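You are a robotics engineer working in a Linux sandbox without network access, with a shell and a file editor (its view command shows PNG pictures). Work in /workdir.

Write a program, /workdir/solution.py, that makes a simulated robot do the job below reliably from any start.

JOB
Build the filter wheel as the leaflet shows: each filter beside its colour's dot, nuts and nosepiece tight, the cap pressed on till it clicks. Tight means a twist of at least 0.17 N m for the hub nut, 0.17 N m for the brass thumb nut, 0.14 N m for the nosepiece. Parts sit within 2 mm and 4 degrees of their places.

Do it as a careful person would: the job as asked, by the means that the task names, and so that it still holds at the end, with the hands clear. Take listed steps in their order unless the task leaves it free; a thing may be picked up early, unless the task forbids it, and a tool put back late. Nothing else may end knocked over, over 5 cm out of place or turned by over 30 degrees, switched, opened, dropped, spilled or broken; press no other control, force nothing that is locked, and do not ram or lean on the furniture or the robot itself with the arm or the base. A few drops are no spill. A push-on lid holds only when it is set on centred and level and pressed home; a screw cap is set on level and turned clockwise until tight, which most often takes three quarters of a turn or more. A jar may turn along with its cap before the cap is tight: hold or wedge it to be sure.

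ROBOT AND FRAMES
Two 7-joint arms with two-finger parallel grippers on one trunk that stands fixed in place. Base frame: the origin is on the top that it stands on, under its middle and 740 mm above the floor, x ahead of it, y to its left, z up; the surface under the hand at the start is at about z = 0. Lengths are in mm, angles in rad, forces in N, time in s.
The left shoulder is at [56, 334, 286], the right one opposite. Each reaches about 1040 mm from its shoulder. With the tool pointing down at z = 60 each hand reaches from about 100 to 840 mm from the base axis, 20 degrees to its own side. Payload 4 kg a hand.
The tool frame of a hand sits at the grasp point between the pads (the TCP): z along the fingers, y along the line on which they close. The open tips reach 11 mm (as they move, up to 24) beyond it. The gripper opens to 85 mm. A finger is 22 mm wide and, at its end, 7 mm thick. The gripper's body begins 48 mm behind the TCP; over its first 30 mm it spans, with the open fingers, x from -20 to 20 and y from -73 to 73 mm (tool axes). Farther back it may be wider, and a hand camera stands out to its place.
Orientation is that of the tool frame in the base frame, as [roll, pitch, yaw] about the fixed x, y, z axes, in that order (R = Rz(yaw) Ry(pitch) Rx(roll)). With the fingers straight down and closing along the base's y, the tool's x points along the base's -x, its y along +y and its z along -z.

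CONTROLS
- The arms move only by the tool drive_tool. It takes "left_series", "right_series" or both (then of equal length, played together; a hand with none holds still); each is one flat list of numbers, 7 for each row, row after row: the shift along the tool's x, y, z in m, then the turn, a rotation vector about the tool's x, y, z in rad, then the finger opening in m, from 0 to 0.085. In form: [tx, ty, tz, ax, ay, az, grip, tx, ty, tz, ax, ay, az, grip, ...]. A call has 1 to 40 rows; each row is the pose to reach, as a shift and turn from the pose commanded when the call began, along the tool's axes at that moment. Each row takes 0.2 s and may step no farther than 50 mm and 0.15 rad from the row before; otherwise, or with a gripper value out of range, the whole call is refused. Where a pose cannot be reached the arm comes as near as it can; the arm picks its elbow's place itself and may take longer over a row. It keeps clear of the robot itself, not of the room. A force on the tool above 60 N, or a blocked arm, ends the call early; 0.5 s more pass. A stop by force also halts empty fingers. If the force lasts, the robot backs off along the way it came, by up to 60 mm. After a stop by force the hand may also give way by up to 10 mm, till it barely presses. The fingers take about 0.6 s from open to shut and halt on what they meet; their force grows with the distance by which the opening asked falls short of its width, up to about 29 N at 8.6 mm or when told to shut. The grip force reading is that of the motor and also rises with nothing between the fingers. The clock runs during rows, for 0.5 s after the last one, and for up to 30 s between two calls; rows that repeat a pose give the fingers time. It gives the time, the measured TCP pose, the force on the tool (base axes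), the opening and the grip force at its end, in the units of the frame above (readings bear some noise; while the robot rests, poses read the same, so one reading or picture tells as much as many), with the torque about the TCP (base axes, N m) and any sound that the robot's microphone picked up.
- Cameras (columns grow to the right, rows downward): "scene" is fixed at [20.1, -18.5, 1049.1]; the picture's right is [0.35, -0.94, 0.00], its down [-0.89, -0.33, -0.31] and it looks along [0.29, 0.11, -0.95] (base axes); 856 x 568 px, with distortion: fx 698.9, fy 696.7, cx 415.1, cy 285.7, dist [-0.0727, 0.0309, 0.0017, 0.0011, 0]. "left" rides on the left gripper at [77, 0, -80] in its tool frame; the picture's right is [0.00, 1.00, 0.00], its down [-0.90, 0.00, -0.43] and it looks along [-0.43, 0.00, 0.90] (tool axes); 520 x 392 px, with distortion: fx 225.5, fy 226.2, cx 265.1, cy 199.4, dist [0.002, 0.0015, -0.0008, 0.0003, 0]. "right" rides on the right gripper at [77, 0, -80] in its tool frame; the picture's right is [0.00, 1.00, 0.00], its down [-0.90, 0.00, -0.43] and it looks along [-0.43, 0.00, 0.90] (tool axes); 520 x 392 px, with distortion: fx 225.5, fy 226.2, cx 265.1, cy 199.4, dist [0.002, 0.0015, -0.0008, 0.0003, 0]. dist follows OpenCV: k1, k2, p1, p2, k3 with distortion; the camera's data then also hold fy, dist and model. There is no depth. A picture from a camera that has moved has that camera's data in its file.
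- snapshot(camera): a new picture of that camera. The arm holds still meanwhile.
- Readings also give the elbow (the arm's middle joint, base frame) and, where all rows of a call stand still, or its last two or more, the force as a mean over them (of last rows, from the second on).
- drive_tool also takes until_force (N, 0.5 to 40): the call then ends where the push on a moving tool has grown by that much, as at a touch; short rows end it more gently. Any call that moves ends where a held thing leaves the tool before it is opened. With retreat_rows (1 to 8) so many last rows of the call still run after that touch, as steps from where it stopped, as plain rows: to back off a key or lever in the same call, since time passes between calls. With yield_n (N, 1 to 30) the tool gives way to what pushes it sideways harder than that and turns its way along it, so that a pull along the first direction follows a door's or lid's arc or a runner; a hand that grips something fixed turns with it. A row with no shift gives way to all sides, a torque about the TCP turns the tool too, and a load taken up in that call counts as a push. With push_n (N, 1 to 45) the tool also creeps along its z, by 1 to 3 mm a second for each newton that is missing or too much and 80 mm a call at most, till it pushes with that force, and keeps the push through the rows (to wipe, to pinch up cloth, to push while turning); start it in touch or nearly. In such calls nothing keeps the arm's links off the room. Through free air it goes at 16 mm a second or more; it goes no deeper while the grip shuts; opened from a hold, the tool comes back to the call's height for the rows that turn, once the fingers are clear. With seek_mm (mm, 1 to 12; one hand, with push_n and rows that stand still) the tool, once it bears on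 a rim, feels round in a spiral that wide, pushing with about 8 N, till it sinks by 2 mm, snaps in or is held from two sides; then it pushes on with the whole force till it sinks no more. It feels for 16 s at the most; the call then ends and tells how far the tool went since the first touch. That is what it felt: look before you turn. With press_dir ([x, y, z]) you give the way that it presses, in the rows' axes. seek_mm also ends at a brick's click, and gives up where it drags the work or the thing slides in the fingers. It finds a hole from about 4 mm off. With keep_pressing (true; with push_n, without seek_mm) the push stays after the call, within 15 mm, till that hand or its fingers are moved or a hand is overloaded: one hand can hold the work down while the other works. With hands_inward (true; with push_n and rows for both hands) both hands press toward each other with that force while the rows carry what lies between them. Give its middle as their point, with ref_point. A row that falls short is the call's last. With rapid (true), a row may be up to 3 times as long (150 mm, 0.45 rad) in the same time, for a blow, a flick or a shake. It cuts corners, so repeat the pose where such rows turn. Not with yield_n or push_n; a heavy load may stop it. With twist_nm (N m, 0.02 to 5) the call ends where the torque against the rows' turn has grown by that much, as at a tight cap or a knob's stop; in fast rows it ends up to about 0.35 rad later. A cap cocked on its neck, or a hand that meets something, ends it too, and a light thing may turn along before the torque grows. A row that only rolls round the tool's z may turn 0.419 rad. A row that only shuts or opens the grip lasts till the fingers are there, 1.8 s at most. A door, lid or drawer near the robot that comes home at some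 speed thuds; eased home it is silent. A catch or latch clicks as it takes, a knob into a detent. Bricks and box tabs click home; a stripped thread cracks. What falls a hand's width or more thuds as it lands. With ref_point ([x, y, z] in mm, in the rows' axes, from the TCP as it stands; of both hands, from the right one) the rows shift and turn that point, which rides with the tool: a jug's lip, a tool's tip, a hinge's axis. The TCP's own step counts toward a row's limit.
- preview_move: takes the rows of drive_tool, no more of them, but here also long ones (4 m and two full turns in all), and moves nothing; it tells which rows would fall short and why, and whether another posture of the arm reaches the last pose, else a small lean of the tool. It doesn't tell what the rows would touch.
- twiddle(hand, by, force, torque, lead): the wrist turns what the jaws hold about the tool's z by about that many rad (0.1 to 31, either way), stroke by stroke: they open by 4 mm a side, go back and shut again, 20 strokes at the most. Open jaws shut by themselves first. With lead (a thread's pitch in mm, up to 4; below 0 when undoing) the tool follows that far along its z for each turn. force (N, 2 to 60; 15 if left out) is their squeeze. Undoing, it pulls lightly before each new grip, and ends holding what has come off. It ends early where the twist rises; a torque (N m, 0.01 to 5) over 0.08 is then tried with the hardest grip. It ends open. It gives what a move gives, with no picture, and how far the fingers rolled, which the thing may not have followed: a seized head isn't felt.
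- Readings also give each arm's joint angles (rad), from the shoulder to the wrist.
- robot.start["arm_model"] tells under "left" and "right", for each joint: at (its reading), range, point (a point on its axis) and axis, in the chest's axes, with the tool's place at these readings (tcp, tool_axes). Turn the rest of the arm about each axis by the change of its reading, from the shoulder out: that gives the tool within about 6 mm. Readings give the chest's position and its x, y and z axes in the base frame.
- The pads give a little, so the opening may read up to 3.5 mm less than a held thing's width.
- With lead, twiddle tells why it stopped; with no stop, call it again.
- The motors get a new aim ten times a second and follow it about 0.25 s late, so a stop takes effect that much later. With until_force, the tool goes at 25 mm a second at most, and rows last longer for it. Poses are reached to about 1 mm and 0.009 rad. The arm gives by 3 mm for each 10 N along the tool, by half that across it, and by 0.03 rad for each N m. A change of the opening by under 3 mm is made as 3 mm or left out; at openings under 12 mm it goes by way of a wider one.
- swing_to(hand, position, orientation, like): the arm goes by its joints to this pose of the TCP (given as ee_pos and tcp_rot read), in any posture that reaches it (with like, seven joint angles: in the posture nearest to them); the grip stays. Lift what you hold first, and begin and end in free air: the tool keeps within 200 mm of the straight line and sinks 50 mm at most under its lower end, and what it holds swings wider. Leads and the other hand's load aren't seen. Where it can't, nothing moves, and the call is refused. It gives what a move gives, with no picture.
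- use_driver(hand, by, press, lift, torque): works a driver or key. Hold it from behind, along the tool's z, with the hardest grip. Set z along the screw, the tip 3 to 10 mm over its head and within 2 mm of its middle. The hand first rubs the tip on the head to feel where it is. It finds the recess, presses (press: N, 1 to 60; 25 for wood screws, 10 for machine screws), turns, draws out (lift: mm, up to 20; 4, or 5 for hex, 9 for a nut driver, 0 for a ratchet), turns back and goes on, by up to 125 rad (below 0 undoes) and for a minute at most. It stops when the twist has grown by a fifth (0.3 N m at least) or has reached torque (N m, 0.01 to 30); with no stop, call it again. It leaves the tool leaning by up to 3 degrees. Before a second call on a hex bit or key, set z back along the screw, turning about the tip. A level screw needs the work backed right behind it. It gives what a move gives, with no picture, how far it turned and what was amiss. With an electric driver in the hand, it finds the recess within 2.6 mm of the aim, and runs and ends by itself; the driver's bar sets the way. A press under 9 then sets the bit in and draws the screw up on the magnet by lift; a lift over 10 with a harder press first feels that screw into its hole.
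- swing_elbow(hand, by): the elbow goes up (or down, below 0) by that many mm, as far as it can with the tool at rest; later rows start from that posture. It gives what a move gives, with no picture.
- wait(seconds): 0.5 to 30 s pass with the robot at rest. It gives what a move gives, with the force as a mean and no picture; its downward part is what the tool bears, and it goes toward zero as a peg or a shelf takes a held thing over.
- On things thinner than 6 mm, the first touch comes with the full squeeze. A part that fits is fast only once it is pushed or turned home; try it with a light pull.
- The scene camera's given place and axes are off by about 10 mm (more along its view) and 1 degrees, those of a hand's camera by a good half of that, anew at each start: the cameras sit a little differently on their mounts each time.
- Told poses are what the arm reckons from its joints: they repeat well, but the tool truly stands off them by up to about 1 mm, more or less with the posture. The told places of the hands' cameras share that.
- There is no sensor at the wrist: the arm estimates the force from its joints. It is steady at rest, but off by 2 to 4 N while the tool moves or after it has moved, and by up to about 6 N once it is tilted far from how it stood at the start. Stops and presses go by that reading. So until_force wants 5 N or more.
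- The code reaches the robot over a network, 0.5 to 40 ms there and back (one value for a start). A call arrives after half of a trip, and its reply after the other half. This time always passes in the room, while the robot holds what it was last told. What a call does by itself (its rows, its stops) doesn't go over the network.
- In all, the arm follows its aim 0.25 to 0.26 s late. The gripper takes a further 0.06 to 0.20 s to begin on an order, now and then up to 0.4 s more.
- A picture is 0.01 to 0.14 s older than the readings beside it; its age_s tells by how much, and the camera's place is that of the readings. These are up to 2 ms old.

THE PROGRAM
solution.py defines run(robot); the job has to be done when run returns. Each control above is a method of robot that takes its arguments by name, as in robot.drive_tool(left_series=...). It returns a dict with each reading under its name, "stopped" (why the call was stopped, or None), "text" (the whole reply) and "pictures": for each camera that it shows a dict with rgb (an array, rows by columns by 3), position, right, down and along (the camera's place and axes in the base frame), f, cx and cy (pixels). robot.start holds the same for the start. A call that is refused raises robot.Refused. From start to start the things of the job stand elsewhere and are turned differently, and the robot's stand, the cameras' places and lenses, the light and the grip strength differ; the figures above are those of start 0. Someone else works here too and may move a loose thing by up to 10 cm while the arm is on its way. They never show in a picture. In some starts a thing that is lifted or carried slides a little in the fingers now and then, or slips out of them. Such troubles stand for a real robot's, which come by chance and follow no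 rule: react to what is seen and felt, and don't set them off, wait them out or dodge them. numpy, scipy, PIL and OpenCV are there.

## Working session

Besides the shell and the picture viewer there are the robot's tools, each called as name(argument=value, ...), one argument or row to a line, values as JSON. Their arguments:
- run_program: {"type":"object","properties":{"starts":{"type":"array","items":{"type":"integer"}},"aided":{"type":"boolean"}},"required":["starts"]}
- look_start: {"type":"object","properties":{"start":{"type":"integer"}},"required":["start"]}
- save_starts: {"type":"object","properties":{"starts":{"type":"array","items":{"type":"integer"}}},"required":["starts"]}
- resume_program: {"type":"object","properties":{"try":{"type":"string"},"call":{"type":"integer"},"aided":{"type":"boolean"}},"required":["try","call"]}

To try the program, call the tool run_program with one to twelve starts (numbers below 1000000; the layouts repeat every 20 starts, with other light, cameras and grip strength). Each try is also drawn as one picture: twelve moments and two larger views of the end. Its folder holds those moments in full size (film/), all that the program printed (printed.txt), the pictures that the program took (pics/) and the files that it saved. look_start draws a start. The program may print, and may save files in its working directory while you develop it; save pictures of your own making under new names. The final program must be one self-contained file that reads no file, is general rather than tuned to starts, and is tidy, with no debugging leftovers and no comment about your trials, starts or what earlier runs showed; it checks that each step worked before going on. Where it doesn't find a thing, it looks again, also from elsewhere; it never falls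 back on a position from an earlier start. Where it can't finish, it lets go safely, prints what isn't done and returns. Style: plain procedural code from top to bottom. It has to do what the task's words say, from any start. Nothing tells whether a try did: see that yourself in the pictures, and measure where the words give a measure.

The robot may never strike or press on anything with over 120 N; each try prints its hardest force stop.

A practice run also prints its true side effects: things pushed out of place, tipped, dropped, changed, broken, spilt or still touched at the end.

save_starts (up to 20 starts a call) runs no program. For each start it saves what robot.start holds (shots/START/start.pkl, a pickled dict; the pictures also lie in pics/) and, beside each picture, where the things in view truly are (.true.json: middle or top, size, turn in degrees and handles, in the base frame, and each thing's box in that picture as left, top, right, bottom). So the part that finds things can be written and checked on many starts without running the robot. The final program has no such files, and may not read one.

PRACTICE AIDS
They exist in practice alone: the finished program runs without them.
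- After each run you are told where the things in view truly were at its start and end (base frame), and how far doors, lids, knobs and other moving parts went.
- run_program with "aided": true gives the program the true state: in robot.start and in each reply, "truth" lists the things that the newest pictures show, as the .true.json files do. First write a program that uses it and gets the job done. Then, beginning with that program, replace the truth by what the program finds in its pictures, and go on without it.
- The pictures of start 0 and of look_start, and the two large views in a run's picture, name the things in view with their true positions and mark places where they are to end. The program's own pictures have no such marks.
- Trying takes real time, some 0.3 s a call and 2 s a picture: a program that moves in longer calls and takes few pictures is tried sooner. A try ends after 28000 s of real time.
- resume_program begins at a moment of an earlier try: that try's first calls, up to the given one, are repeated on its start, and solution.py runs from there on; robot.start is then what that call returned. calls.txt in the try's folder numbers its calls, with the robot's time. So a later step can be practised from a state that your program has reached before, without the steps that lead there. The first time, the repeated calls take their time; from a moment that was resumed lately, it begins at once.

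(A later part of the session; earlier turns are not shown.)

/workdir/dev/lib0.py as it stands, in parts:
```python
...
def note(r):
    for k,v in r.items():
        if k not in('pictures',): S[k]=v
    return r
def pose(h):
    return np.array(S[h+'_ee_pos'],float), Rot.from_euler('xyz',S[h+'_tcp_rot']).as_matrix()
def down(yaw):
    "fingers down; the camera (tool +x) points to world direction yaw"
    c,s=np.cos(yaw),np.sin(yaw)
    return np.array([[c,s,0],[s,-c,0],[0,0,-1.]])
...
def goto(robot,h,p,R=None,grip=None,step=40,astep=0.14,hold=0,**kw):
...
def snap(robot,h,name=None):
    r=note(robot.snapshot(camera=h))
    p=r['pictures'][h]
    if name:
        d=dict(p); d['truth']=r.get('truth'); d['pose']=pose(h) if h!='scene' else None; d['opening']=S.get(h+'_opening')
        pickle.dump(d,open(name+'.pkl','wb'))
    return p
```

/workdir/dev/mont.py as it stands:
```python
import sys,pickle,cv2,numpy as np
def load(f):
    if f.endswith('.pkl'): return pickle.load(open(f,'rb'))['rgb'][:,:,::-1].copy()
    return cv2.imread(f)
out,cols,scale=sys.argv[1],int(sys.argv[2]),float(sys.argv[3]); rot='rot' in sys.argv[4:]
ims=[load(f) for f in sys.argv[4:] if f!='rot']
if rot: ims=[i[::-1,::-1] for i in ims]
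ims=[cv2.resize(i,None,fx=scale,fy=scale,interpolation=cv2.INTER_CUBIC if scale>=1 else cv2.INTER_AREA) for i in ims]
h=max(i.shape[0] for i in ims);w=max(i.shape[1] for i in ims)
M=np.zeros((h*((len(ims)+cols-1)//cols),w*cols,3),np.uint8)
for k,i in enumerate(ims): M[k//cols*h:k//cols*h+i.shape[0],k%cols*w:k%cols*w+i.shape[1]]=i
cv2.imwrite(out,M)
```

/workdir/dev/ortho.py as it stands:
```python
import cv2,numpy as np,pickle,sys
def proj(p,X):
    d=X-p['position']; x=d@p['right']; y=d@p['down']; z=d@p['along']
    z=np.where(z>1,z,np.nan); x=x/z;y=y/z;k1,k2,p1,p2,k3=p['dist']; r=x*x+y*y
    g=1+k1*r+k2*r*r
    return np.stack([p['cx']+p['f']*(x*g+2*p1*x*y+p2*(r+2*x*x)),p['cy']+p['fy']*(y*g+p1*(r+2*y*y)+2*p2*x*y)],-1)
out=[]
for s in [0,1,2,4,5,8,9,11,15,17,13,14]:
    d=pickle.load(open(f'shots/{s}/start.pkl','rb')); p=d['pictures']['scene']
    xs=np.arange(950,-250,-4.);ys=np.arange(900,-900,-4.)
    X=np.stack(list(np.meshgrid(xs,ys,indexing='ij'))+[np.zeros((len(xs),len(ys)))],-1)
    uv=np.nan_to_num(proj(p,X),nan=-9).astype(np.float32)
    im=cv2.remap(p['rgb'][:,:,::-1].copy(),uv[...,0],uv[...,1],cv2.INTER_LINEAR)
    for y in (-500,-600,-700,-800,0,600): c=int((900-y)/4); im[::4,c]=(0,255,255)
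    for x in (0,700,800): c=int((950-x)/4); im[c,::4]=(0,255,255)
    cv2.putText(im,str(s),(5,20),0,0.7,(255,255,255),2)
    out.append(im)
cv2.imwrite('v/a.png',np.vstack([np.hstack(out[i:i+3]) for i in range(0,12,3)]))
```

View /workdir/v/a.png

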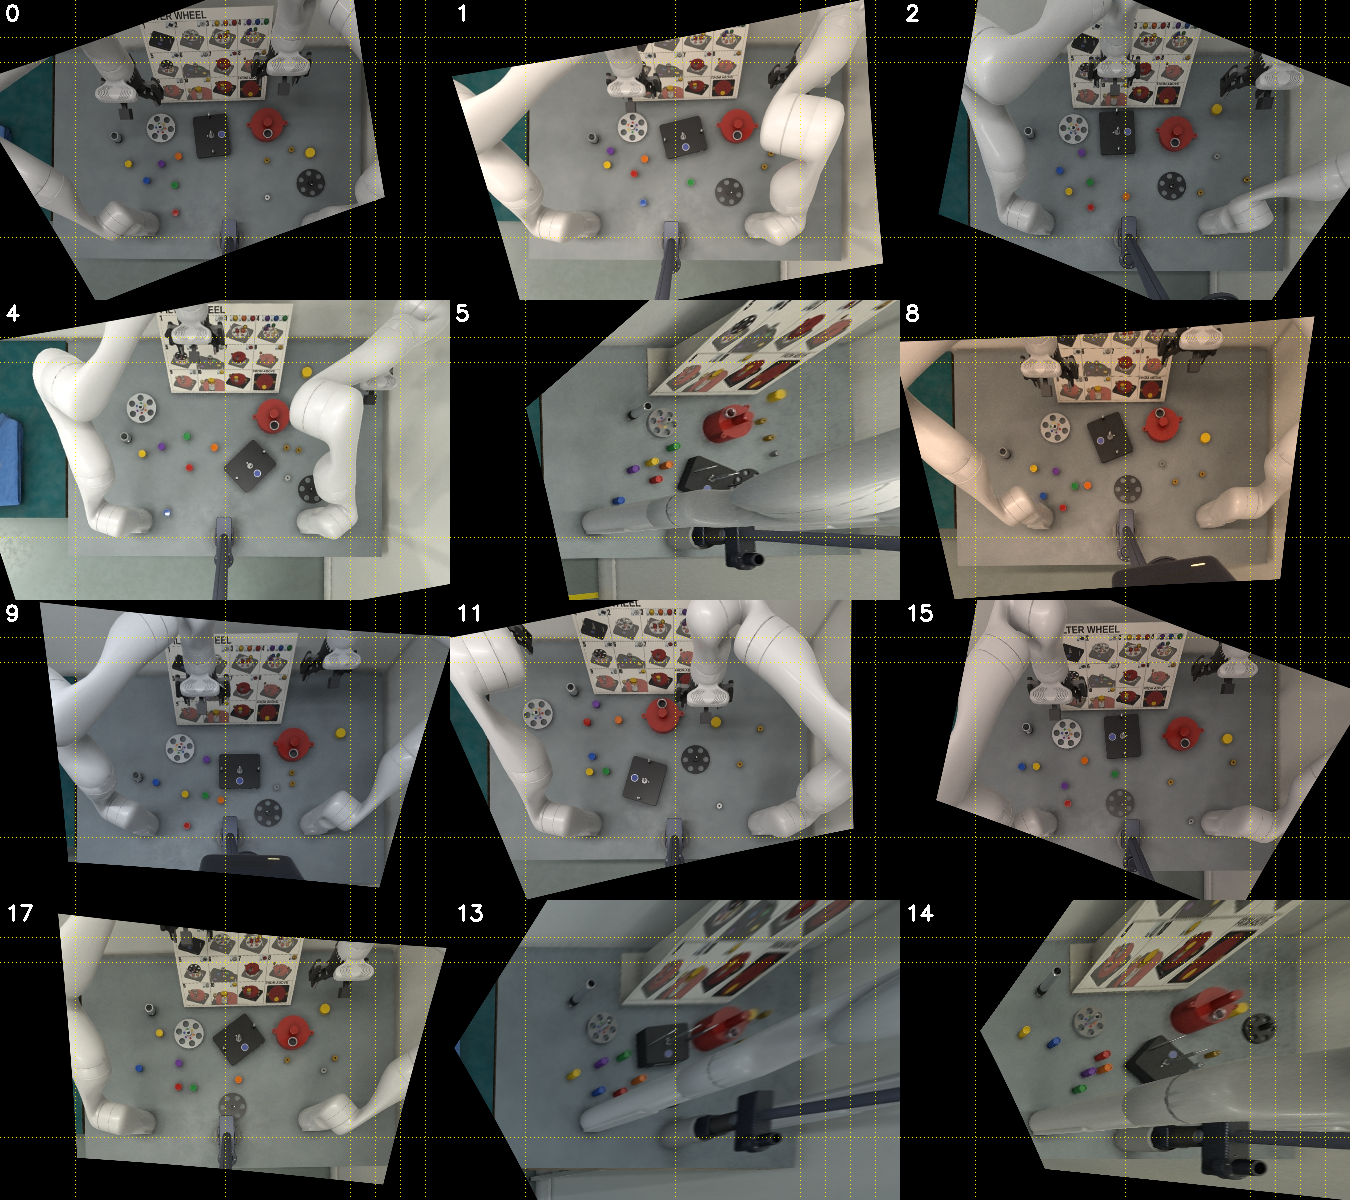

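```bash
cd /workdir; cat > dev/kin.py <<'EOF'
ARM={}
def load_arms(start):
    for h in ('left','right'):
        m=start['arm_model'][h]
        ARM[h]={k:np.array(m[k],float) for k in ('at','range','point','axis','tcp','tool_axes')}
        ARM[h]['chest']=np.array(start['chest position'],float)
def fk(h,q):
    a=ARM[h]; R=np.eye(3); t=a['chest'].copy(); P=[];A=[]
    for p,ax,d in zip(a['point'],a['axis'],np.array(q)-a['at']):
        P.append(R@p+t);A.append(R@ax)
        Ri=cv2.Rodrigues(ax/np.linalg.norm(ax)*d)[0]
        t=t+R@(p-Ri@p);R=R@Ri
    return R@a['tcp']+t,R@a['tool_axes'].T,np.array(P),np.array(A)
def swivel(P):
    s,e,w=P[1],P[3],P[5]
    u=(w-s)/np.linalg.norm(w-s); side=np.cross([0,0,1],u); side/=np.linalg.norm(side); up=np.cross(u,side)
    return np.arctan2((e-s)@side,(e-s)@up)
EOF
cat > dev/t1.py <<'EOF'
import numpy as np,cv2,pickle,json
np.set_printoptions(precision=3,suppress=True,linewidth=160)
exec(open('dev/kin.py').read())
d=pickle.load(open('shots/0/start.pkl','rb'));load_arms(d)
for h in ('left','right'):
    for q in ([0,0,0,0,0,0,0],[0,0.5,0,1.6,0,1.04,0],[0.3,0.5,0,1.6,0,1.04,0.3]):
        p,R,P,A=fk(h,q);print(h,q,p,R.round(2).tolist(),P[[1,3,5]].round().tolist())
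for s in range(20):
    d=pickle.load(open(f'shots/{s}/start.pkl','rb'));load_arms(d)
    o=[]
    for h in('left','right'):
        q=d[h+'_joint angles'];p,R,P,A=fk(h,q)
        o.append(f"{np.round(q,1)} sw {np.degrees(swivel(P)):.0f} el {P[3].round()} {np.round(d[h+'_tcp_rot'][2],1)}")
    print(s,*o)
EOF
python3 dev/t1.py
```

```text
left [0, 0, 0, 0, 0, 0, 0] [  60.336  328.467 1330.316] [[-1.0, 0.0, 0.0], [-0.0, -1.0, 0.0], [0.0, 0.0, 1.0]] [[60.0, 335.0, 286.0], [60.0, 335.0, 707.0], [60.0, 329.0, 1021.0]]
left [0, 0.5, 0, 1.6, 0, 1.04, 0] [533.804 328.418 186.747] [[1.0, -0.0, 0.0], [-0.0, -1.0, 0.0], [0.0, -0.0, -1.0]] [[60.0, 335.0, 286.0], [262.0, 335.0, 655.0], [533.0, 329.0, 496.0]]
left [0.3, 0.5, 0, 1.6, 0, 1.04, 0.3] [512.196 188.528 186.747] [[0.83, -0.56, 0.0], [-0.56, -0.83, -0.0], [0.0, -0.0, -1.0]] [[62.0, 335.0, 286.0], [255.0, 275.0, 655.0], [512.0, 189.0, 496.0]]
right [0, 0, 0, 0, 0, 0, 0] [  60.289 -328.65  1330.381] [[-1.0, 0.0, 0.0], [-0.0, -1.0, 0.0], [0.0, 0.0, 1.0]] [[60.0, -336.0, 286.0], [60.0, -335.0, 707.0], [60.0, -329.0, 1021.0]]
right [0, 0.5, 0, 1.6, 0, 1.04, 0] [ 533.668 -328.631  186.808] [[1.0, 0.0, 0.0], [0.0, -1.0, -0.0], [0.0, 0.0, -1.0]] [[60.0, -336.0, 286.0], [262.0, -335.0, 655.0], [533.0, -329.0, 496.0]]
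right [0.3, 0.5, 0, 1.6, 0, 1.04, 0.3] [ 512.085 -188.793  186.808] [[0.83, 0.56, 0.0], [0.56, -0.83, 0.0], [0.0, 0.0, -1.0]] [[62.0, -335.0, 286.0], [254.0, -276.0, 655.0], [512.0, -189.0, 496.0]]
0 [-0.8  0.6 -1.7  1.7  0.6  1.5  2.2] sw 48 el [204. 499. 644.] -3.1 [ 0.1  0.3 -0.6  1.4  0.2  1.5  2.5] sw -14 el [ 197. -327.  684.] 3.1
1 [ 0.2  0.4 -0.5  1.5  0.2  1.3  2.4] sw 14 el [230. 299. 670.] -3.1 [ 0.6  0.5  1.   1.7 -0.4  1.3 -2.7] sw 27 el [ 219. -227.  661.] -3.1
2 [ 0.4  0.5 -0.4  1.5  0.2  1.2  2.4] sw 11 el [238. 269. 662.] -3.1 [ 2.1 -0.5  1.3  1.8  0.5  1.6  2.3] sw -47 el [ 167. -510.  651.] 3.1
3 [-0.   0.3 -0.6  1.5  0.1  1.4  2.6] sw 11 el [167. 339. 693.] -3.1 [-0.1  0.3 -0.8  1.5  0.2  1.4  2.5] sw -17 el [ 188. -353.  686.] -3.1
4 [ 0.3  0.6 -0.4  1.   0.2  1.6  2.5] sw 16 el [290. 261. 632.] 3.1 [ 0.7  0.6  1.4  1.7 -0.6  1.3 -2.4] sw 41 el [ 244. -188.  637.] -3.1
5 [ 0.3  0.4 -0.4  1.4  0.2  1.3  2.4] sw 11 el [230. 277. 667.] -3.1 [-1.4  0.1 -0.4  1.8  0.1  1.2 -2.2] sw -5 el [  64. -388.  703.] 3.1
6 [ 0.1  0.4 -0.6  1.6  0.2  1.2  2.4] sw 16 el [226. 323. 673.] -3.1 [-0.4  0.5 -1.1  1.4  0.5  1.5  2.5] sw -36 el [ 251. -427.  648.] 3.1
7 [ 0.   0.4 -0.7  1.4  0.3  1.4  2.4] sw 20 el [223. 336. 674.] 3.1 [-0.7  0.6 -1.2  1.5  0.5  1.5  2.6] sw -38 el [ 228. -472.  645.] 3.1
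8 [-0.6  0.4 -1.3  1.7  0.4  1.3  2.4] sw 31 el [192. 435. 671.] -3.1 [-0.   0.3 -0.7  1.4  0.2  1.4  2.5] sw -16 el [ 196. -338.  684.] -3.1
9 [ 0.5  0.2 -0.3  1.5  0.1  1.4  2.4] sw 5 el [147. 293. 696.] -3.1 [-0.7  0.7 -1.4  1.6  0.7  1.5  2.3] sw -51 el [ 258. -508.  612.] -3.1
10 [ 0.   0.3 -0.6  1.5  0.2  1.4  2.5] sw 14 el [196. 333. 684.] -3.1 [-0.8  0.6 -1.4  1.5  0.6  1.6  2.5] sw -44 el [ 208. -489.  646.] 3.1
11 [ 0.2  0.6  0.8  1.3 -0.4  1.4 -2.5] sw -27 el [286. 288. 638.] -3.1 [ 0.5  0.2 -0.3  1.6  0.1  1.4  2.4] sw -5 el [ 146. -292.  696.] -3.1
12 [ 0.2  0.4 -0.4  1.4  0.2  1.4  2.4] sw 12 el [218. 296. 674.] -3.1 [-0.4  0.6 -1.1  1.5  0.5  1.4  2.5] sw -35 el [ 257. -433.  643.] -3.1
13 [-0.7  0.6 -1.3  1.7  0.6  1.3  2.4] sw 41 el [244. 485. 632.] -3.1 [ 0.   0.4 -0.7  1.5  0.2  1.4  2.4] sw -17 el [ 210. -334.  679.] -3.1
14 [ 0.3  0.7 -0.5  1.   0.3  1.5  2.4] sw 19 el [304. 260. 621.] -3.1 [-0.7  0.7 -1.3  1.5  0.7  1.4  2.6] sw -47 el [ 252. -518.  610.] -3.1
15 [-0.4  0.2 -0.9  1.6  0.2  1.4  2.7] sw 12 el [130. 368. 699.] -3.1 [-0.4  0.6 -1.   1.5  0.5  1.3  2.5] sw -31 el [ 264. -415.  644.] -3.1
16 [-0.1  0.3 -0.7  1.6  0.2  1.4  2.6] sw 13 el [168. 349. 692.] -3.1 [-0.4  0.5 -1.   1.5  0.5  1.3  2.5] sw -30 el [ 256. -414.  649.] 3.1
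17 [ 0.3  0.6 -0.4  1.   0.2  1.6  2.5] sw 17 el [288. 269. 635.] -3.1 [-0.9  0.7 -1.6  1.7  0.7  1.5  2.3] sw -56 el [ 232. -547.  603.] 3.1
18 [ 0.4  0.2 -0.3  1.5  0.1  1.4  2.4] sw 5 el [134. 303. 699.] 3.1 [-0.9  0.7 -1.6  1.7  0.7  1.5  2.3] sw -57 el [ 223. -556.  602.] 3.1
19 [ 0.   0.2 -0.4  1.6  0.1  1.4  2.7] sw 5 el [131. 335. 701.] -3.1 [ 0.1  0.4 -0.6  1.5  0.2  1.3  2.4] sw -16 el [ 228. -319.  672.] 3.1
```

```bash
cd /workdir; cat >> dev/kin.py <<'EOF'
def ik(h,p,R):
    "elbow-up joint angles for a tool pose"
    a=ARM[h]; sg=1 if h=='right' else -1
    _,_,P,_=fk(h,np.zeros(7)); s=P[1]
    w=p-309*R[:,2]; d=w-s; az=np.arctan2(d[1],d[0]); r=np.hypot(d[0],d[1]); L=np.clip(np.linalg.norm(d),110,730)
    q4=np.pi-np.arccos((421**2+314**2-L*L)/(2*421*314))
    q2=np.arctan2(r,d[2])-np.arccos((421**2+L*L-314**2)/(2*421*L))
    yaw=np.arctan2(R[1,0],R[0,0]); q7=(yaw-az+np.pi)%(2*np.pi)-np.pi
    q=np.array([sg*az,q2,0,q4,0,np.pi-q2-q4,sg*q7])
    free=[0,1,3,4,5,6]
    for _ in range(25):
        pp,RR,P,A=fk(h,q)
        e=np.r_[(p-pp)/300,Rot.from_matrix(R@RR.T).as_rotvec()]
        if np.linalg.norm(e)<1e-4: break
        J=np.vstack([np.cross(A,pp-P).T/300,A.T])[:,free]
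        q[free]+=np.clip(J.T@np.linalg.solve(J@J.T+1e-4*np.eye(6),e),-.3,.3)
    return q,np.linalg.norm(e)
EOF
cat > dev/e3.py <<'EOF'
import time
def run(robot):
    np.set_printoptions(precision=2,suppress=True,linewidth=160)
    note(robot.start);load_arms(robot.start)
    def rep(h,tag,r):
        q=r[h+'_joint angles'];_,_,P,_=fk(h,q)
        print(tag,r['time_s'],r[h+'_ee_pos'],np.array(q),'sw %.0f'%np.degrees(swivel(P)),r[h+'_elbow'],r['stopped'])
    def sw(h,p,R):
        q,e=ik(h,np.array(p,float),R);print('ik',q,e)
        r=note(robot.swing_to(hand=h,position=[float(v) for v in p],orientation=[float(v) for v in Rot.from_matrix(R).as_euler('xyz')],like=[float(v) for v in q]))
        rep(h,'swing',r);return r
    r=sw('left',[400,400,280],down(0));print(r['text'])
    r=sw('right',[400,-300,280],down(0))
    snap(robot,'left','a');snap(robot,'right','b')
    h='right'
    for p,y in [([400,-300,100],0),([348,-317,60],0),([348,-450,100],0),([348,-450,100],1.5),([400,-100,120],1.5),([300,50,120],0),([200,0,120],0),([200,0,120],-1.5),([150,-80,100],0.5),([400,-300,100],0),([400,-300,280],0)]:
        r=goto(robot,h,p,down(y));rep(h,'go',r)
    r=note(robot.swing_elbow(hand=h,by=100));rep(h,'elbow',r);print(r['text'])
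    r=note(robot.wait(seconds=3));rep(h,'wait',r)
    r=robot.preview_move(right_series=[-0.15,0,0.25,0,0,0,0.085]);print(r)
    r=robot.preview_move(right_series=[-0.29,-0.28,0.1,0,0,0,0.085,-0.29,-0.28,0.27,0,0,0,0.085]);print(r)
    r=robot.preview_move(right_series=[0,0,0.1,0,0,0,0.085]);print(r)
    try: sw(h,[228,-321,60],down(0))
    except robot.Refused as e: print('refused',e)
    # keeper seen with a tilted tool
    for k,(tl,pp) in enumerate([(0.45,[215,-321,55]),(0.6,[195,-321,55])]):
        R=Rot.from_rotvec([0,tl,0]).as_matrix()@down(0)
        r=sw(h,[pp[0],pp[1],150],R) if k==0 else None
        r=goto(robot,h,pp,R,hold=3);rep(h,'go',r);snap(robot,h,f'keep{k}')
    goto(robot,h,[350,-321,150],down(0))
    r=goto(robot,h,[340,-317,55],down(0),hold=3);rep(h,'go',r);snap(robot,h,f'cap0')
EOF
cat dev/lib0.py dev/kin.py dev/e3.py > solution.py
```

```text
(no output)
```

run_program(
  starts=[0],
)

```text
start 0: the program ran to its end; ended at 52 s after 29 calls; force stops 0; side effects: none; picture: runs/004_start0/film.png
truly, at the start (base frame, mm): drive base middle [413.0, 75.0, 31.0], turned 7.0 degrees; filter carousel middle [448.0, 281.0, 9.0], turned -66.0 degrees; red filter middle [105.0, 217.0, 8.0], turned 18.0 degrees; orange filter middle [331.0, 207.0, 8.0], turned 76.0 degrees; yellow filter middle [300.0, 408.0, 8.0], turned -97.0 degrees; green filter middle [216.0, 222.0, 8.0], turned -153.0 degrees; blue filter middle [233.0, 335.0, 8.0], turned 31.0 degrees; purple filter middle [301.0, 276.0, 8.0], turned 107.0 degrees; black keeper plate middle [228.0, -321.0, 7.0], turned 101.0 degrees; red wheel cover middle [455.0, -143.0, 24.0], turned -87.0 degrees; hub nut middle [169.0, -148.0, 6.0], turned -63.0 degrees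; brass thumb nut middle [317.0, -145.0, 6.0], turned -57.0 degrees; brass thumb nut middle [360.0, -242.0, 6.0], turned 9.0 degrees; nosepiece middle [403.0, 454.0, 20.0], turned 169.0 degrees; yellow dust cap middle [348.0, -317.0, 7.0], turned -149.0 degrees; filter wheel leaflet middle [652.0, 76.0, 133.0], turned -88.0 degrees
truly, at the end (base frame, mm): drive base middle [413.0, 75.0, 31.0], turned 7.0 degrees; filter carousel middle [448.0, 281.0, 9.0], turned -66.0 degrees; red filter middle [105.0, 217.0, 8.0], turned 18.0 degrees; orange filter middle [331.0, 207.0, 8.0], turned 76.0 degrees; yellow filter middle [300.0, 408.0, 8.0], turned -97.0 degrees; green filter middle [216.0, 222.0, 8.0], turned -153.0 degrees; blue filter middle [233.0, 335.0, 8.0], turned 31.0 degrees; purple filter middle [301.0, 276.0, 8.0], turned 107.0 degrees; black keeper plate middle [228.0, -321.0, 7.0], turned 101.0 degrees; red wheel cover middle [455.0, -143.0, 24.0], turned -87.0 degrees; hub nut middle [169.0, -148.0, 6.0], turned -63.0 degrees; brass thumb nut middle [317.0, -145.0, 6.0], turned -57.0 degrees; brass thumb nut middle [360.0, -242.0, 6.0], turned 9.0 degrees; nosepiece middle [403.0, 454.0, 20.0], turned 169.0 degrees; yellow dust cap middle [348.0, -317.0, 7.0], turned -149.0 degrees
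0.59 -0.1 ] sw -1 [231.0, -322.1, 670.0] None
go 39.4 [398.7, -299.9, 280.8] [ 0.07  0.11 -0.01  1.83 -0.    1.2  -0.08] sw -0 [106.0, -332.0, 704.0] None
elbow 40.2 [398.8, -300.1, 280.3] [ 0.07  0.11 -0.01  1.83 -0.    1.2  -0.08] sw -0 [106.8, -332.2, 703.8] None
time_s: 40.2
left_ee_pos: [399.7, 400.0, 280.1]
left_tcp_rot: [-3.142, 0.0, -0.003]
left_wrist_force: [0.1, 0.4, 0.6]
left_wrist_torque: [-0.01, 0.04, -0.09]
left_opening: 85.1
left_gripper_force: 0.0
left_joint angles: [-0.267, 0.129, -0.07, 1.81, 0.01, 1.201, 0.197]
left_elbow: [111.1, 348.9, 703.2]
right_ee_pos: [398.8, -300.1, 280.3]
right_tcp_rot: [-3.138, -0.003, 0.002]
right_wrist_force: [-1.3, 0.7, -1.2]
right_wrist_torque: [0.15, -0.19, -0.06]
right_opening: 85.1
right_gripper_force: 0.1
right_joint angles: [0.068, 0.11, -0.014, 1.831, -0.002, 1.197, -0.08]
right_elbow: [106.8, -332.2, 703.8]
right hand out of reach, approached as far as the arm can: row 1
chest position: [0.2, -0.1, 285.7]
chest axes: [[1.0, 0.0, 0.0], [0.0, 1.0, 0.0], [0.0, 0.0, 1.0]]
wait 43.7 [398.8, -300.1, 280.3] [ 0.07  0.11 -0.01  1.83 -0.    1.2  -0.08] sw -0 [106.8, -332.2, 703.8] None
{'stopped': None, 'text': 'right hand would fall short: row 1 (row 1: joint 4 at its end (1 is at the shoulder); short by 55.0 mm and 0.0 rad; no clear posture reaches the last pose from here; it does with the tool turned by [-0.192, 0.192, 0.0] rad about the base axes)', 'right hand would fall short': 'row 1 (row 1: joint 4 at its end (1 is at the shoulder); short by 55.0 mm and 0.0 rad; no clear posture reaches the last pose from here; it does with the tool turned by [-0.192, 0.192, 0.0] rad about the base axes)', 'pictures': {}}
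{'stopped': None, 'text': 'every row is in reach', 'every row is in reach': '', 'pictures': {}}
{'stopped': None, 'text': 'every row is in reach', 'every row is in reach': '', 'pictures': {}}
ik [ 0.05  0.34  0.    2.71 -0.    0.09 -0.05] 1.880215970373281e-06
refused it found no way there; nothing moved
ik [ 0.03  0.28  0.    2.28 -0.01  1.04 -0.02] 5.922959337382986e-07
swing 45.7 [214.9, -320.7, 149.2] [ 0.03  0.28 -0.01  2.28 -0.01  1.03 -0.02] sw -1 [177.1, -331.9, 690.1] None
go 47.4 [215.2, -320.5, 55.4] [ 0.02  0.56 -0.    2.37 -0.02  0.66 -0.01] sw -1 [284.7, -331.0, 641.1] None
go 49.0 [195.2, -321.1, 55.3] [ 0.02  0.65  0.    2.31 -0.02  0.78 -0.01] sw -1 [316.2, -328.7, 620.1] None
go 52.4 [339.3, -317.3, 53.6] [ 0.04  0.46  0.    2.38 -0.01  0.3  -0.03] sw -1 [245.0, -327.9, 664.1] None
```

```bash
cd /workdir; cat runs/004_start0/printed.txt | grep -v "^left_\|^right_\|^chest"
```

```text
ik [-0.21  0.13  0.    1.81 -0.    1.2   0.21] 5.5406970987564195e-08
swing 6.5 [399.7, 399.9, 280.2] [-0.27  0.13 -0.07  1.81  0.01  1.2   0.2 ] sw 1 [110.8, 349.0, 703.0] None
time_s: 6.5
ik [ 0.08  0.12  0.    1.83 -0.    1.2  -0.08] 5.177629961118583e-08
swing 14.7 [399.8, -300.0, 280.6] [ 0.06  0.12 -0.03  1.83  0.    1.2  -0.08] sw -0 [109.1, -333.0, 704.0] None
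go 16.2 [400.1, -300.4, 98.8] [ 0.06  0.41 -0.02  2.14  0.01  0.59 -0.09] sw -1 [230.1, -325.1, 671.1] None
go 17.2 [347.5, -316.8, 60.1] [ 0.03  0.45 -0.02  2.35  0.02  0.34 -0.07] sw -1 [241.1, -329.9, 665.9] None
go 18.5 [349.1, -450.1, 101.4] [-0.45  0.36 -0.06  2.23  0.04  0.55  0.36] sw -2 [193.0, -398.8, 678.9] None
go 21.2 [347.8, -449.6, 99.1] [-0.76  0.41 -0.47  2.23  0.35  0.56  1.53] sw -12 [175.9, -449.2, 672.8] None
go 24.3 [401.3, -100.9, 121.0] [ 0.26  0.54 -0.47  1.89  0.33  0.8   0.6 ] sw -15 [266.9, -281.8, 649.0] None
go 27.1 [299.1, 50.0, 120.6] [ 0.97  0.55 -0.05  1.77  0.03  0.82 -1.03] sw -2 [189.0, -152.1, 645.0] None
go 28.9 [200.4, 0.6, 119.1] [ 1.12  0.4  -0.06  2.07  0.04  0.68 -1.21] sw -2 [136.1, -184.9, 673.9] None
go 31.7 [200.0, 0.3, 119.9] [ 1.43  0.4   0.34  2.08 -0.21  0.69 -2.46] sw 8 [89.0, -166.9, 673.0] None
go 35.2 [149.8, -80.0, 100.3] [ 1.06  0.3  -0.2   2.37  0.13  0.48 -0.87] sw -4 [126.0, -224.9, 687.9] None
go 37.7 [401.0, -300.9, 98.5] [ 0.08  0.42 -0.01  2.14  0.01  0.59 -0.1 ] sw -1 [231.0, -322.1, 670.0] None
go 39.4 [398.7, -299.9, 280.8] [ 0.07  0.11 -0.01  1.83 -0.    1.2  -0.08] sw -0 [106.0, -332.0, 704.0] None
elbow 40.2 [398.8, -300.1, 280.3] [ 0.07  0.11 -0.01  1.83 -0.    1.2  -0.08] sw -0 [106.8, -332.2, 703.8] None
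time_s: 40.2
right hand out of reach, approached as far as the arm can: row 1
wait 43.7 [398.8, -300.1, 280.3] [ 0.07  0.11 -0.01  1.83 -0.    1.2  -0.08] sw -0 [106.8, -332.2, 703.8] None
{'stopped': None, 'text': 'right hand would fall short: row 1 (row 1: joint 4 at its end (1 is at the shoulder); short by 55.0 mm and 0.0 rad; no clear posture reaches the last pose from here; it does with the tool turned by [-0.192, 0.192, 0.0] rad about the base axes)', 'right hand would fall short': 'row 1 (row 1: joint 4 at its end (1 is at the shoulder); short by 55.0 mm and 0.0 rad; no clear posture reaches the last pose from here; it does with the tool turned by [-0.192, 0.192, 0.0] rad about the base axes)', 'pictures': {}}
{'stopped': None, 'text': 'every row is in reach', 'every row is in reach': '', 'pictures': {}}
{'stopped': None, 'text': 'every row is in reach', 'every row is in reach': '', 'pictures': {}}
ik [ 0.05  0.34  0.    2.71 -0.    0.09 -0.05] 1.880215970373281e-06
refused it found no way there; nothing moved
ik [ 0.03  0.28  0.    2.28 -0.01  1.04 -0.02] 5.922959337382986e-07
swing 45.7 [214.9, -320.7, 149.2] [ 0.03  0.28 -0.01  2.28 -0.01  1.03 -0.02] sw -1 [177.1, -331.9, 690.1] None
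go 47.4 [215.2, -320.5, 55.4] [ 0.02  0.56 -0.    2.37 -0.02  0.66 -0.01] sw -1 [284.7, -331.0, 641.1] None
go 49.0 [195.2, -321.1, 55.3] [ 0.02  0.65  0.    2.31 -0.02  0.78 -0.01] sw -1 [316.2, -328.7, 620.1] None
go 52.4 [339.3, -317.3, 53.6] [ 0.04  0.46  0.    2.38 -0.01  0.3  -0.03] sw -1 [245.0, -327.9, 664.1] None
```

```bash
cd /workdir; R=runs/004_start0; python3 dev/mont.py v/a.png 3 1.1 $R/{a,b,keep0,keep1,cap0}.pkl
```

```text
(no output)
```

View /workdir/v/a.png

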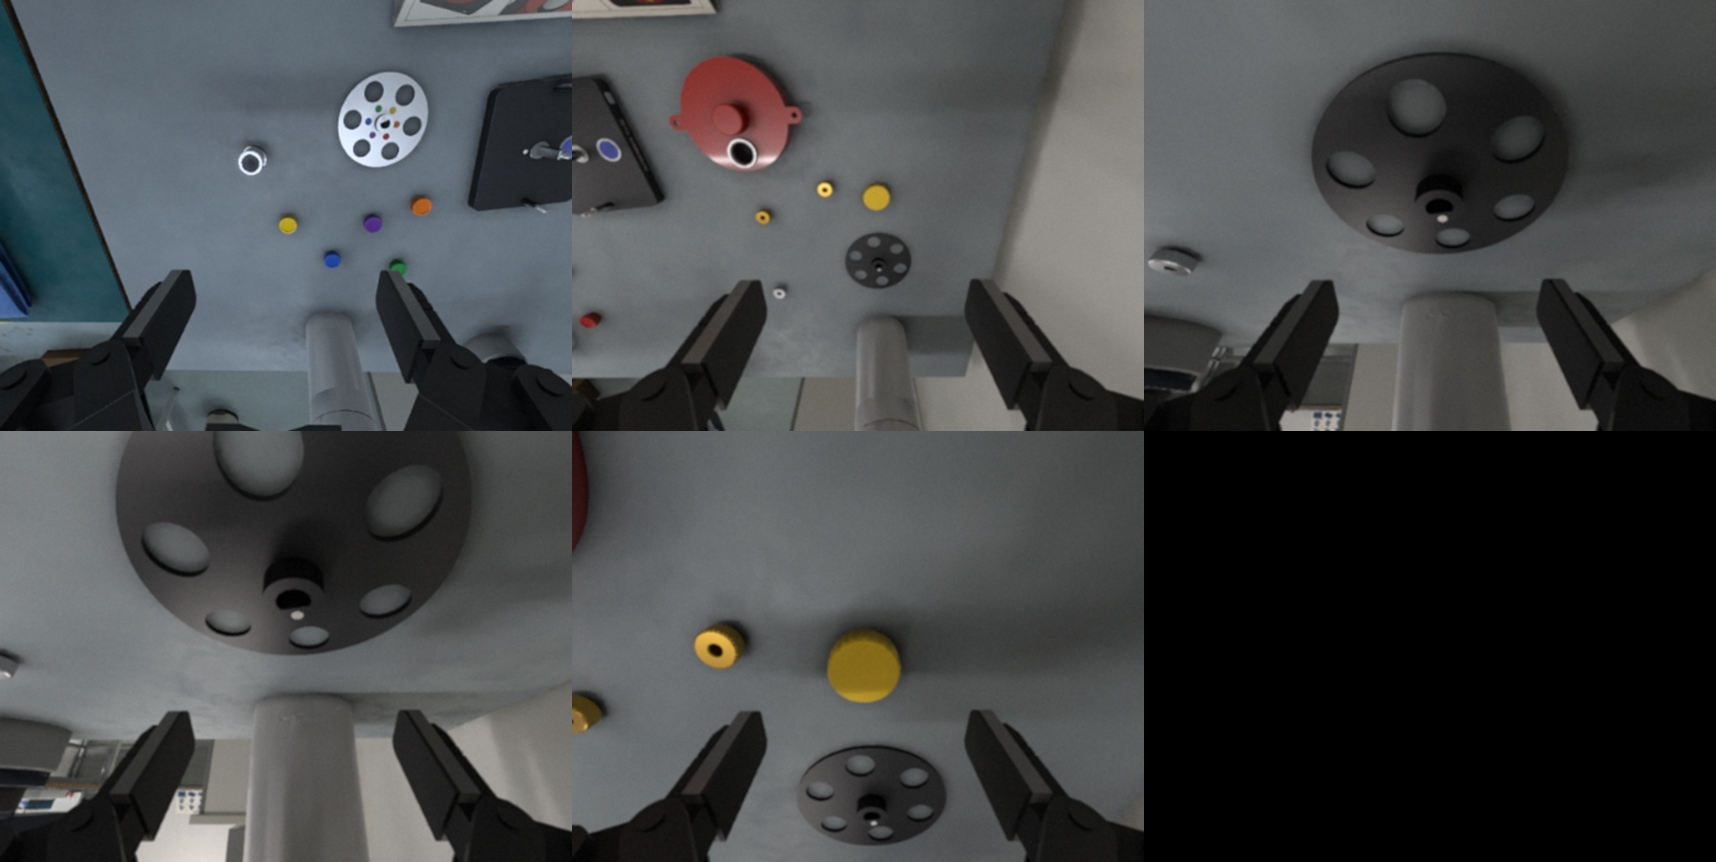

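```bash
cd /workdir; cat > dev/t2.py <<'EOF'
import cv2,numpy as np,pickle,json,collections
exec(open('dev/ortho.py').read().split('out=[]')[0])
sz=collections.defaultdict(set);out=[]
for s in range(20):
    d=pickle.load(open(f'shots/{s}/start.pkl','rb'));T={}
    for c in ['scene','left','right']:
        for t in json.load(open(f'shots/{s}/pics/000_{c}.true.json'))['things']:
            sz[t['name']].add((tuple(t['size']),tuple(t['foot_top_z']),t['tilt']));T[t['name']]=t
    t=T['filter carousel'];a=np.radians(t['yaw']);p=d['pictures']['left']
    u,v=np.meshgrid(np.arange(-60,60,.5),np.arange(60,-60,-.5))
    X=np.stack([t['centre'][0]+u*np.cos(a)-v*np.sin(a),t['centre'][1]+u*np.sin(a)+v*np.cos(a),u*0+6],-1)
    uv=np.nan_to_num(proj(p,X),nan=-9).astype(np.float32)
    im=cv2.remap(p['rgb'][:,:,::-1].copy(),uv[...,0],uv[...,1],cv2.INTER_CUBIC);cv2.putText(im,str(s),(5,20),0,0.7,(255,255,255),2);out.append(im)
for k,v in sz.items():print(k,v)
cv2.imwrite('v/a.png',np.vstack([np.hstack(out[i:i+5]) for i in range(0,20,5)]))
EOF
python3 dev/t2.py
```

```text
drive base {((164.0, 136.0, 61.0), (0.0, 61.0), 0)}
filter carousel {((116.0, 114.0, 18.0), (0.0, 18.0), 0)}
red filter {((28.0, 28.0, 16.0), (0.0, 17.0), 0)}
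orange filter {((28.0, 28.0, 16.0), (0.0, 17.0), 0)}
yellow filter {((28.0, 28.0, 16.0), (0.0, 17.0), 0)}
green filter {((28.0, 28.0, 16.0), (0.0, 17.0), 0)}
blue filter {((28.0, 28.0, 16.0), (0.0, 17.0), 0)}
purple filter {((28.0, 28.0, 16.0), (0.0, 17.0), 0)}
black keeper plate {((112.0, 110.0, 13.0), (0.0, 13.0), 0)}
red wheel cover {((162.0, 126.0, 48.0), (0.0, 49.0), 0)}
hub nut {((22.0, 22.0, 11.0), (0.0, 11.0), 0)}
brass thumb nut {((22.0, 22.0, 12.0), (0.0, 12.0), 0)}
nosepiece {((36.0, 36.0, 40.0), (0.0, 40.0), 0)}
yellow dust cap {((38.0, 38.0, 14.0), (0.0, 14.0), 0)}
filter wheel leaflet {((420.0, 193.0, 265.0), (0.0, 265.0), 0)}
```

View /workdir/v/a.png

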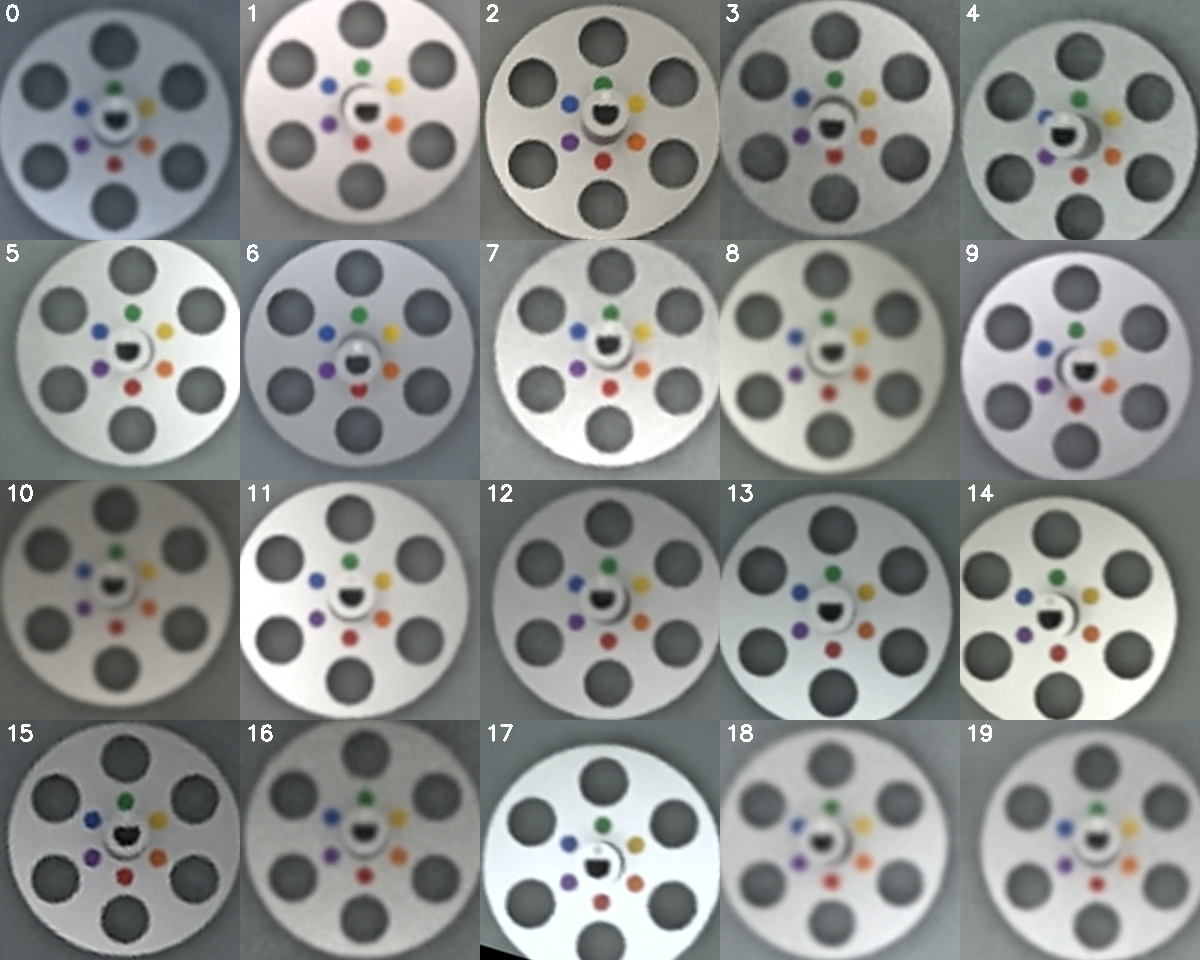

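```bash
cd /workdir; cat > dev/e4.py <<'EOF'
def run(robot):
    np.set_printoptions(precision=2,suppress=True,linewidth=160)
    note(robot.start);load_arms(robot.start)
    T={}
    for t in robot.start['truth']: T.setdefault(t['name'],t)
    def sw(h,p,R):
        q,e=ik(h,np.array(p,float),R)
        return note(robot.swing_to(hand=h,position=[float(v) for v in p],orientation=[float(v) for v in Rot.from_matrix(R).as_euler('xyz')],like=[float(v) for v in q]))
    sw('left',[330,400,280],down(0));sw('right',[330,-400,280],down(0))
    def views(h,name,tag,z,hi=True):
        c=np.array(T[name]['centre']);sh=np.array([60,335 if h=='left' else -335]);az=np.arctan2(*(c[:2]-sh)[::-1])
        p0,_=pose(h);goto(robot,h,[p0[0],p0[1],150]);goto(robot,h,[c[0],c[1],150],down(az-1.6))
        L=[(-1.6,z,0),(-0.5,z+10,-15),(0.5,z,10),(1.6,z+10,0)]+([(1.6,z+80,0),(0,z+80,-40),(-1.6,z+80,30)] if hi else [])
        for k,(dy,zz,dx) in enumerate(L):
            R=down(az+dy);p=np.array([c[0],c[1],zz])+R[:,0]*(dx-10)
            r=goto(robot,h,p,R,hold=2)
            if r['stopped']:print(tag,k,r['stopped'])
            snap(robot,h,f'{tag}{k}')
    views('left','drive base','baseL',90)
    # fine positioning
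    for tgt in ([380,30,100],[380,30,90],[381,30,90],[381,30.5,90],[381,30.5,88]):
        for i in range(4):
            r=goto(robot,'left',tgt,down(0.3),hold=1);p,R=pose('left')
            print(tgt,p-tgt,1000*Rot.from_matrix(R@down(0.3).T).as_rotvec(),r['left_wrist_force'],r['left_wrist_torque'])
    views('left','filter carousel','carL',50)
    views('left','nosepiece','noseL',70,False)
    views('left','purple filter','filtL',50,False)
    views('left','black keeper plate','keepL',50)
    views('left','red wheel cover','covL',80)
    goto(robot,'left',[400,-190,200]);goto(robot,'left',[330,400,200],down(0))
    views('right','drive base','baseR',90)
    views('right','red wheel cover','covR',80)
    views('right','yellow dust cap','capR',50,False)
    for t in robot.start['truth']:
        if t['centre'][0]==320: T['n']=t;print(t)
    views('right','n','nutR',50,False)
EOF
cat dev/lib0.py dev/kin.py dev/e4.py > solution.py
```

```text
(no output)
```

run_program(
  starts=[2],
  aided=true,
)

```text
start 2: the program ran to its end; ended at 218 s after 160 calls; force stops 0; side effects: none; picture: runs/005_start2/film.png
truly, at the start (base frame, mm): drive base middle [410.0, 36.0, 31.0], turned 3.0 degrees; filter carousel middle [429.0, 207.0, 9.0], turned -5.0 degrees; red filter middle [120.0, 139.0, 8.0], turned -117.0 degrees; orange filter middle [162.0, 1.0, 8.0], turned -85.0 degrees; yellow filter middle [182.0, 225.0, 8.0], turned -5.0 degrees; green filter middle [218.0, 142.0, 8.0], turned -82.0 degrees; blue filter middle [264.0, 261.0, 8.0], turned -154.0 degrees; purple filter middle [334.0, 175.0, 8.0], turned -92.0 degrees; black keeper plate middle [205.0, -180.0, 7.0], turned 43.0 degrees; red wheel cover middle [404.0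, -190.0, 24.0], turned -99.0 degrees; hub nut middle [320.0, -353.0, 6.0], turned -109.0 degrees; brass thumb nut middle [178.0, -290.0, 6.0], turned 73.0 degrees; brass thumb nut middle [228.0, -469.0, 6.0], turned -98.0 degrees; nosepiece middle [407.0, 377.0, 20.0], turned 150.0 degrees; yellow dust cap middle [502.0, -352.0, 7.0], turned 71.0 degrees; filter wheel leaflet middle [609.0, 0.0, 133.0], turned -90.0 degrees
truly, at the end (base frame, mm): drive base middle [410.0, 36.0, 31.0], turned 3.0 degrees; filter carousel middle [429.0, 207.0, 9.0], turned -5.0 degrees; red filter middle [120.0, 139.0, 8.0], turned -117.0 degrees; orange filter middle [162.0, 1.0, 8.0], turned -85.0 degrees; yellow filter middle [182.0, 225.0, 8.0], turned -5.0 degrees; green filter middle [218.0, 142.0, 8.0], turned -82.0 degrees; blue filter middle [264.0, 261.0, 8.0], turned -154.0 degrees; purple filter middle [334.0, 175.0, 8.0], turned -92.0 degrees; black keeper plate middle [205.0, -180.0, 7.0], turned 43.0 degrees; red wheel cover middle [404.0, -190.0, 24.0], turned -99.0 degrees; hub nut middle [320.0, -353.0, 6.0], turned -109.0 degrees; brass thumb nut middle [178.0, -290.0, 6.0], turned 73.0 degrees; brass thumb nut middle [228.0, -469.0, 6.0], turned -98.0 degrees; nosepiece middle [407.0, 377.0, 20.0], turned 150.0 degrees; yellow dust cap middle [502.0, -352.0, 7.0], turned 71.0 degrees
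[380, 30, 100] [-0.4  0.5 -0.6] [-0.2   2.03 -3.  ] [-0.1, -1.1, 1.5] [0.06, -0.07, 0.07]
[380, 30, 100] [-0.2  0.   0.3] [-0.98  1.79  4.  ] [0.8, 0.2, -0.6] [-0.11, 0.14, 0.06]
[380, 30, 100] [ 0.2  0.  -0.1] [-2.84 -2.97 -2.  ] [1.7, -1.5, -0.9] [0.22, 0.25, -0.02]
[380, 30, 100] [ 0.2 -0.1  0. ] [-2.85 -2.97 -3.  ] [1.8, -1.7, -0.7] [0.25, 0.26, -0.03]
[380, 30, 90] [-0.2  0.5 -0.2] [ 0.35  4.29 -4.  ] [-1.1, -0.7, 1.2] [-0.02, -0.15, 0.2]
[380, 30, 90] [ 0.  -0.8  0. ] [8.8  0.65 5.01] [1.0, 0.5, -0.6] [-0.16, 0.37, -0.06]
[380, 30, 90] [0.3 0.6 0. ] [-2.85 -2.97 -3.  ] [1.6, -0.3, 0.7] [0.06, 0.36, -0.01]
[380, 30, 90] [ 0.  -0.5  0. ] [-2.24 -4.89  4.99] [-0.6, 1.7, 0.7] [-0.2, 0.01, -0.08]
[381, 30, 90] [-0.7  0.4 -0.2] [ 0.64  3.34 -3.  ] [-0.3, 1.5, -0.4] [-0.16, 0.03, -0.01]
[381, 30, 90] [0.5 0.1 0.8] [ 0.64  3.34 -3.  ] [0.2, 0.6, -0.5] [-0.18, 0.11, -0.06]
[381, 30, 90] [ 0.2  0.  -0.2] [-2.83 -2.98  6.  ] [0.6, -1.6, -1.3] [0.21, 0.19, -0.09]
[381, 30, 90] [ 0.3 -0.3  0. ] [ 0.35  4.29 -3.  ] [-0.1, -2.5, 2.4] [0.32, 0.01, -0.18]
[381, 30.5, 90] [-0.4 -0.4 -0.2] [-0.94 -2.38 -4.  ] [0.5, -0.8, 1.4] [-0.05, 0.05, -0.03]
[381, 30.5, 90] [-0.1  0.7 -0.1] [-2.83 -2.98  6.  ] [0.7, -2.1, 0.6] [0.11, 0.14, 0.05]
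[381, 30.5, 90] [-0.3 -0.3 -0.2] [ 8.8   0.62 -2.99] [0.3, 1.4, 0.2] [-0.25, -0.06, -0.05]
[381, 30.5, 90] [ 0.  -0.2  0.7] [ 2.26  4.88 -3.01] [0.7, 0.1, -1.7] [-0.1, -0.03, -0.11]
[381, 30.5, 88] [-0.1  0.2 -0.2] [-1.22 -1.43  6.  ] [-0.2, 1.3, 0.6] [-0.24, -0.03, 0.12]
[381, 30.5, 88] [ 0.   0.2 -0.2] [-2.85 -2.97 -3.  ] [1.1, 0.9, 0.1] [-0.23, 0.19, 0.06]
[381, 30.5, 88] [ 0.4 -0.2 -0.3] [0.93 2.38 2.  ] [1.6, -0.6, -0.2] [-0.02, 0.28, 0.01]
[381, 30.5, 88] [-0.6  0.1  0.9] [-0.03  2.09  2.  ] [1.6, -0.4, -0.9] [-0.01, 0.29, 0.04]
{'name': 'hub nut', 'centre': [320.0, -353.0, 6.0], 'size': [22.0, 22.0, 11.0], 'yaw': -109.0, 'tilt': 0, 'foot_top_z': [0.0, 11.0]}
nutR 0 stopped in row 4 (right hand): the arm was blocked (upper arm on something outside); the commanded pose is now the measured one
nutR 1 stopped in row 3 (right hand): the arm was blocked (upper arm on something outside); the commanded pose is now the measured one
nutR 2 stopped in row 3 (right hand): the arm was blocked (upper arm on something outside); the commanded pose is now the measured one
```

```bash
cd /workdir; tail -14 runs/005_start2/calls.txt; cat > dev/e5.py <<'EOF'
def run(robot):
    np.set_printoptions(precision=2,suppress=True,linewidth=160)
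    note(robot.start);load_arms(robot.start)
    def rep(h,tag,r):
        q=r[h+'_joint angles'];_,_,P,_=fk(h,q)
        print(tag,r['time_s'],r[h+'_ee_pos'],np.array(q),'sw %.0f'%np.degrees(swivel(P)),r[h+'_elbow'],r['stopped'])
        return abs(np.degrees(swivel(P)))
    def sw(h,p,R):
        q,e=ik(h,np.array(p,float),R)
        return note(robot.swing_to(hand=h,position=[float(v) for v in p],orientation=[float(v) for v in Rot.from_matrix(R).as_euler('xyz')],like=[float(v) for v in q]))
    h='right'
    sw('left',[330,400,280],down(0))
    for c,yaws in (([320,-353,150],[0,-.4,-.8,-1.2,-1.6]),([320,-353,50],[0,.4,.8,1.2,1.6,2]),([320,-353,50],[0,-.4,-.8,-1.2,-1.6]),([400,-300,60],np.arange(0,3,.4)),([400,-300,60],-np.arange(0,3,.4))):
        p0,_=pose(h);goto(robot,h,[p0[0],p0[1],max(p0[2],150)])
        rep(h,'SW',sw(h,[c[0],c[1],150],down(0)))
        for y in yaws:
            if rep(h,f'yaw {y:.1f}',goto(robot,h,c,down(y)))>35: break
        else:
            if c[2]==150:
                for z in (125,100,75,50):
                    if rep(h,'dn',goto(robot,h,[c[0],c[1],z]))>35:break
            for i in range(2): rep(h,'hold',goto(robot,h,pose(h)[0],hold=10))
EOF
cat dev/lib0.py dev/kin.py dev/e5.py > solution.py
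```

```text
147 199.8 s drive_tool
148 199.8 s snapshot
149 202.3 s drive_tool
150 202.3 s snapshot
151 203.6 s drive_tool
152 208.0 s drive_tool
153 210.0 s drive_tool
154 210.0 s snapshot
155 211.8 s drive_tool
156 211.8 s snapshot
157 212.8 s drive_tool
158 212.8 s snapshot
159 217.5 s drive_tool
160 217.5 s snapshot
```

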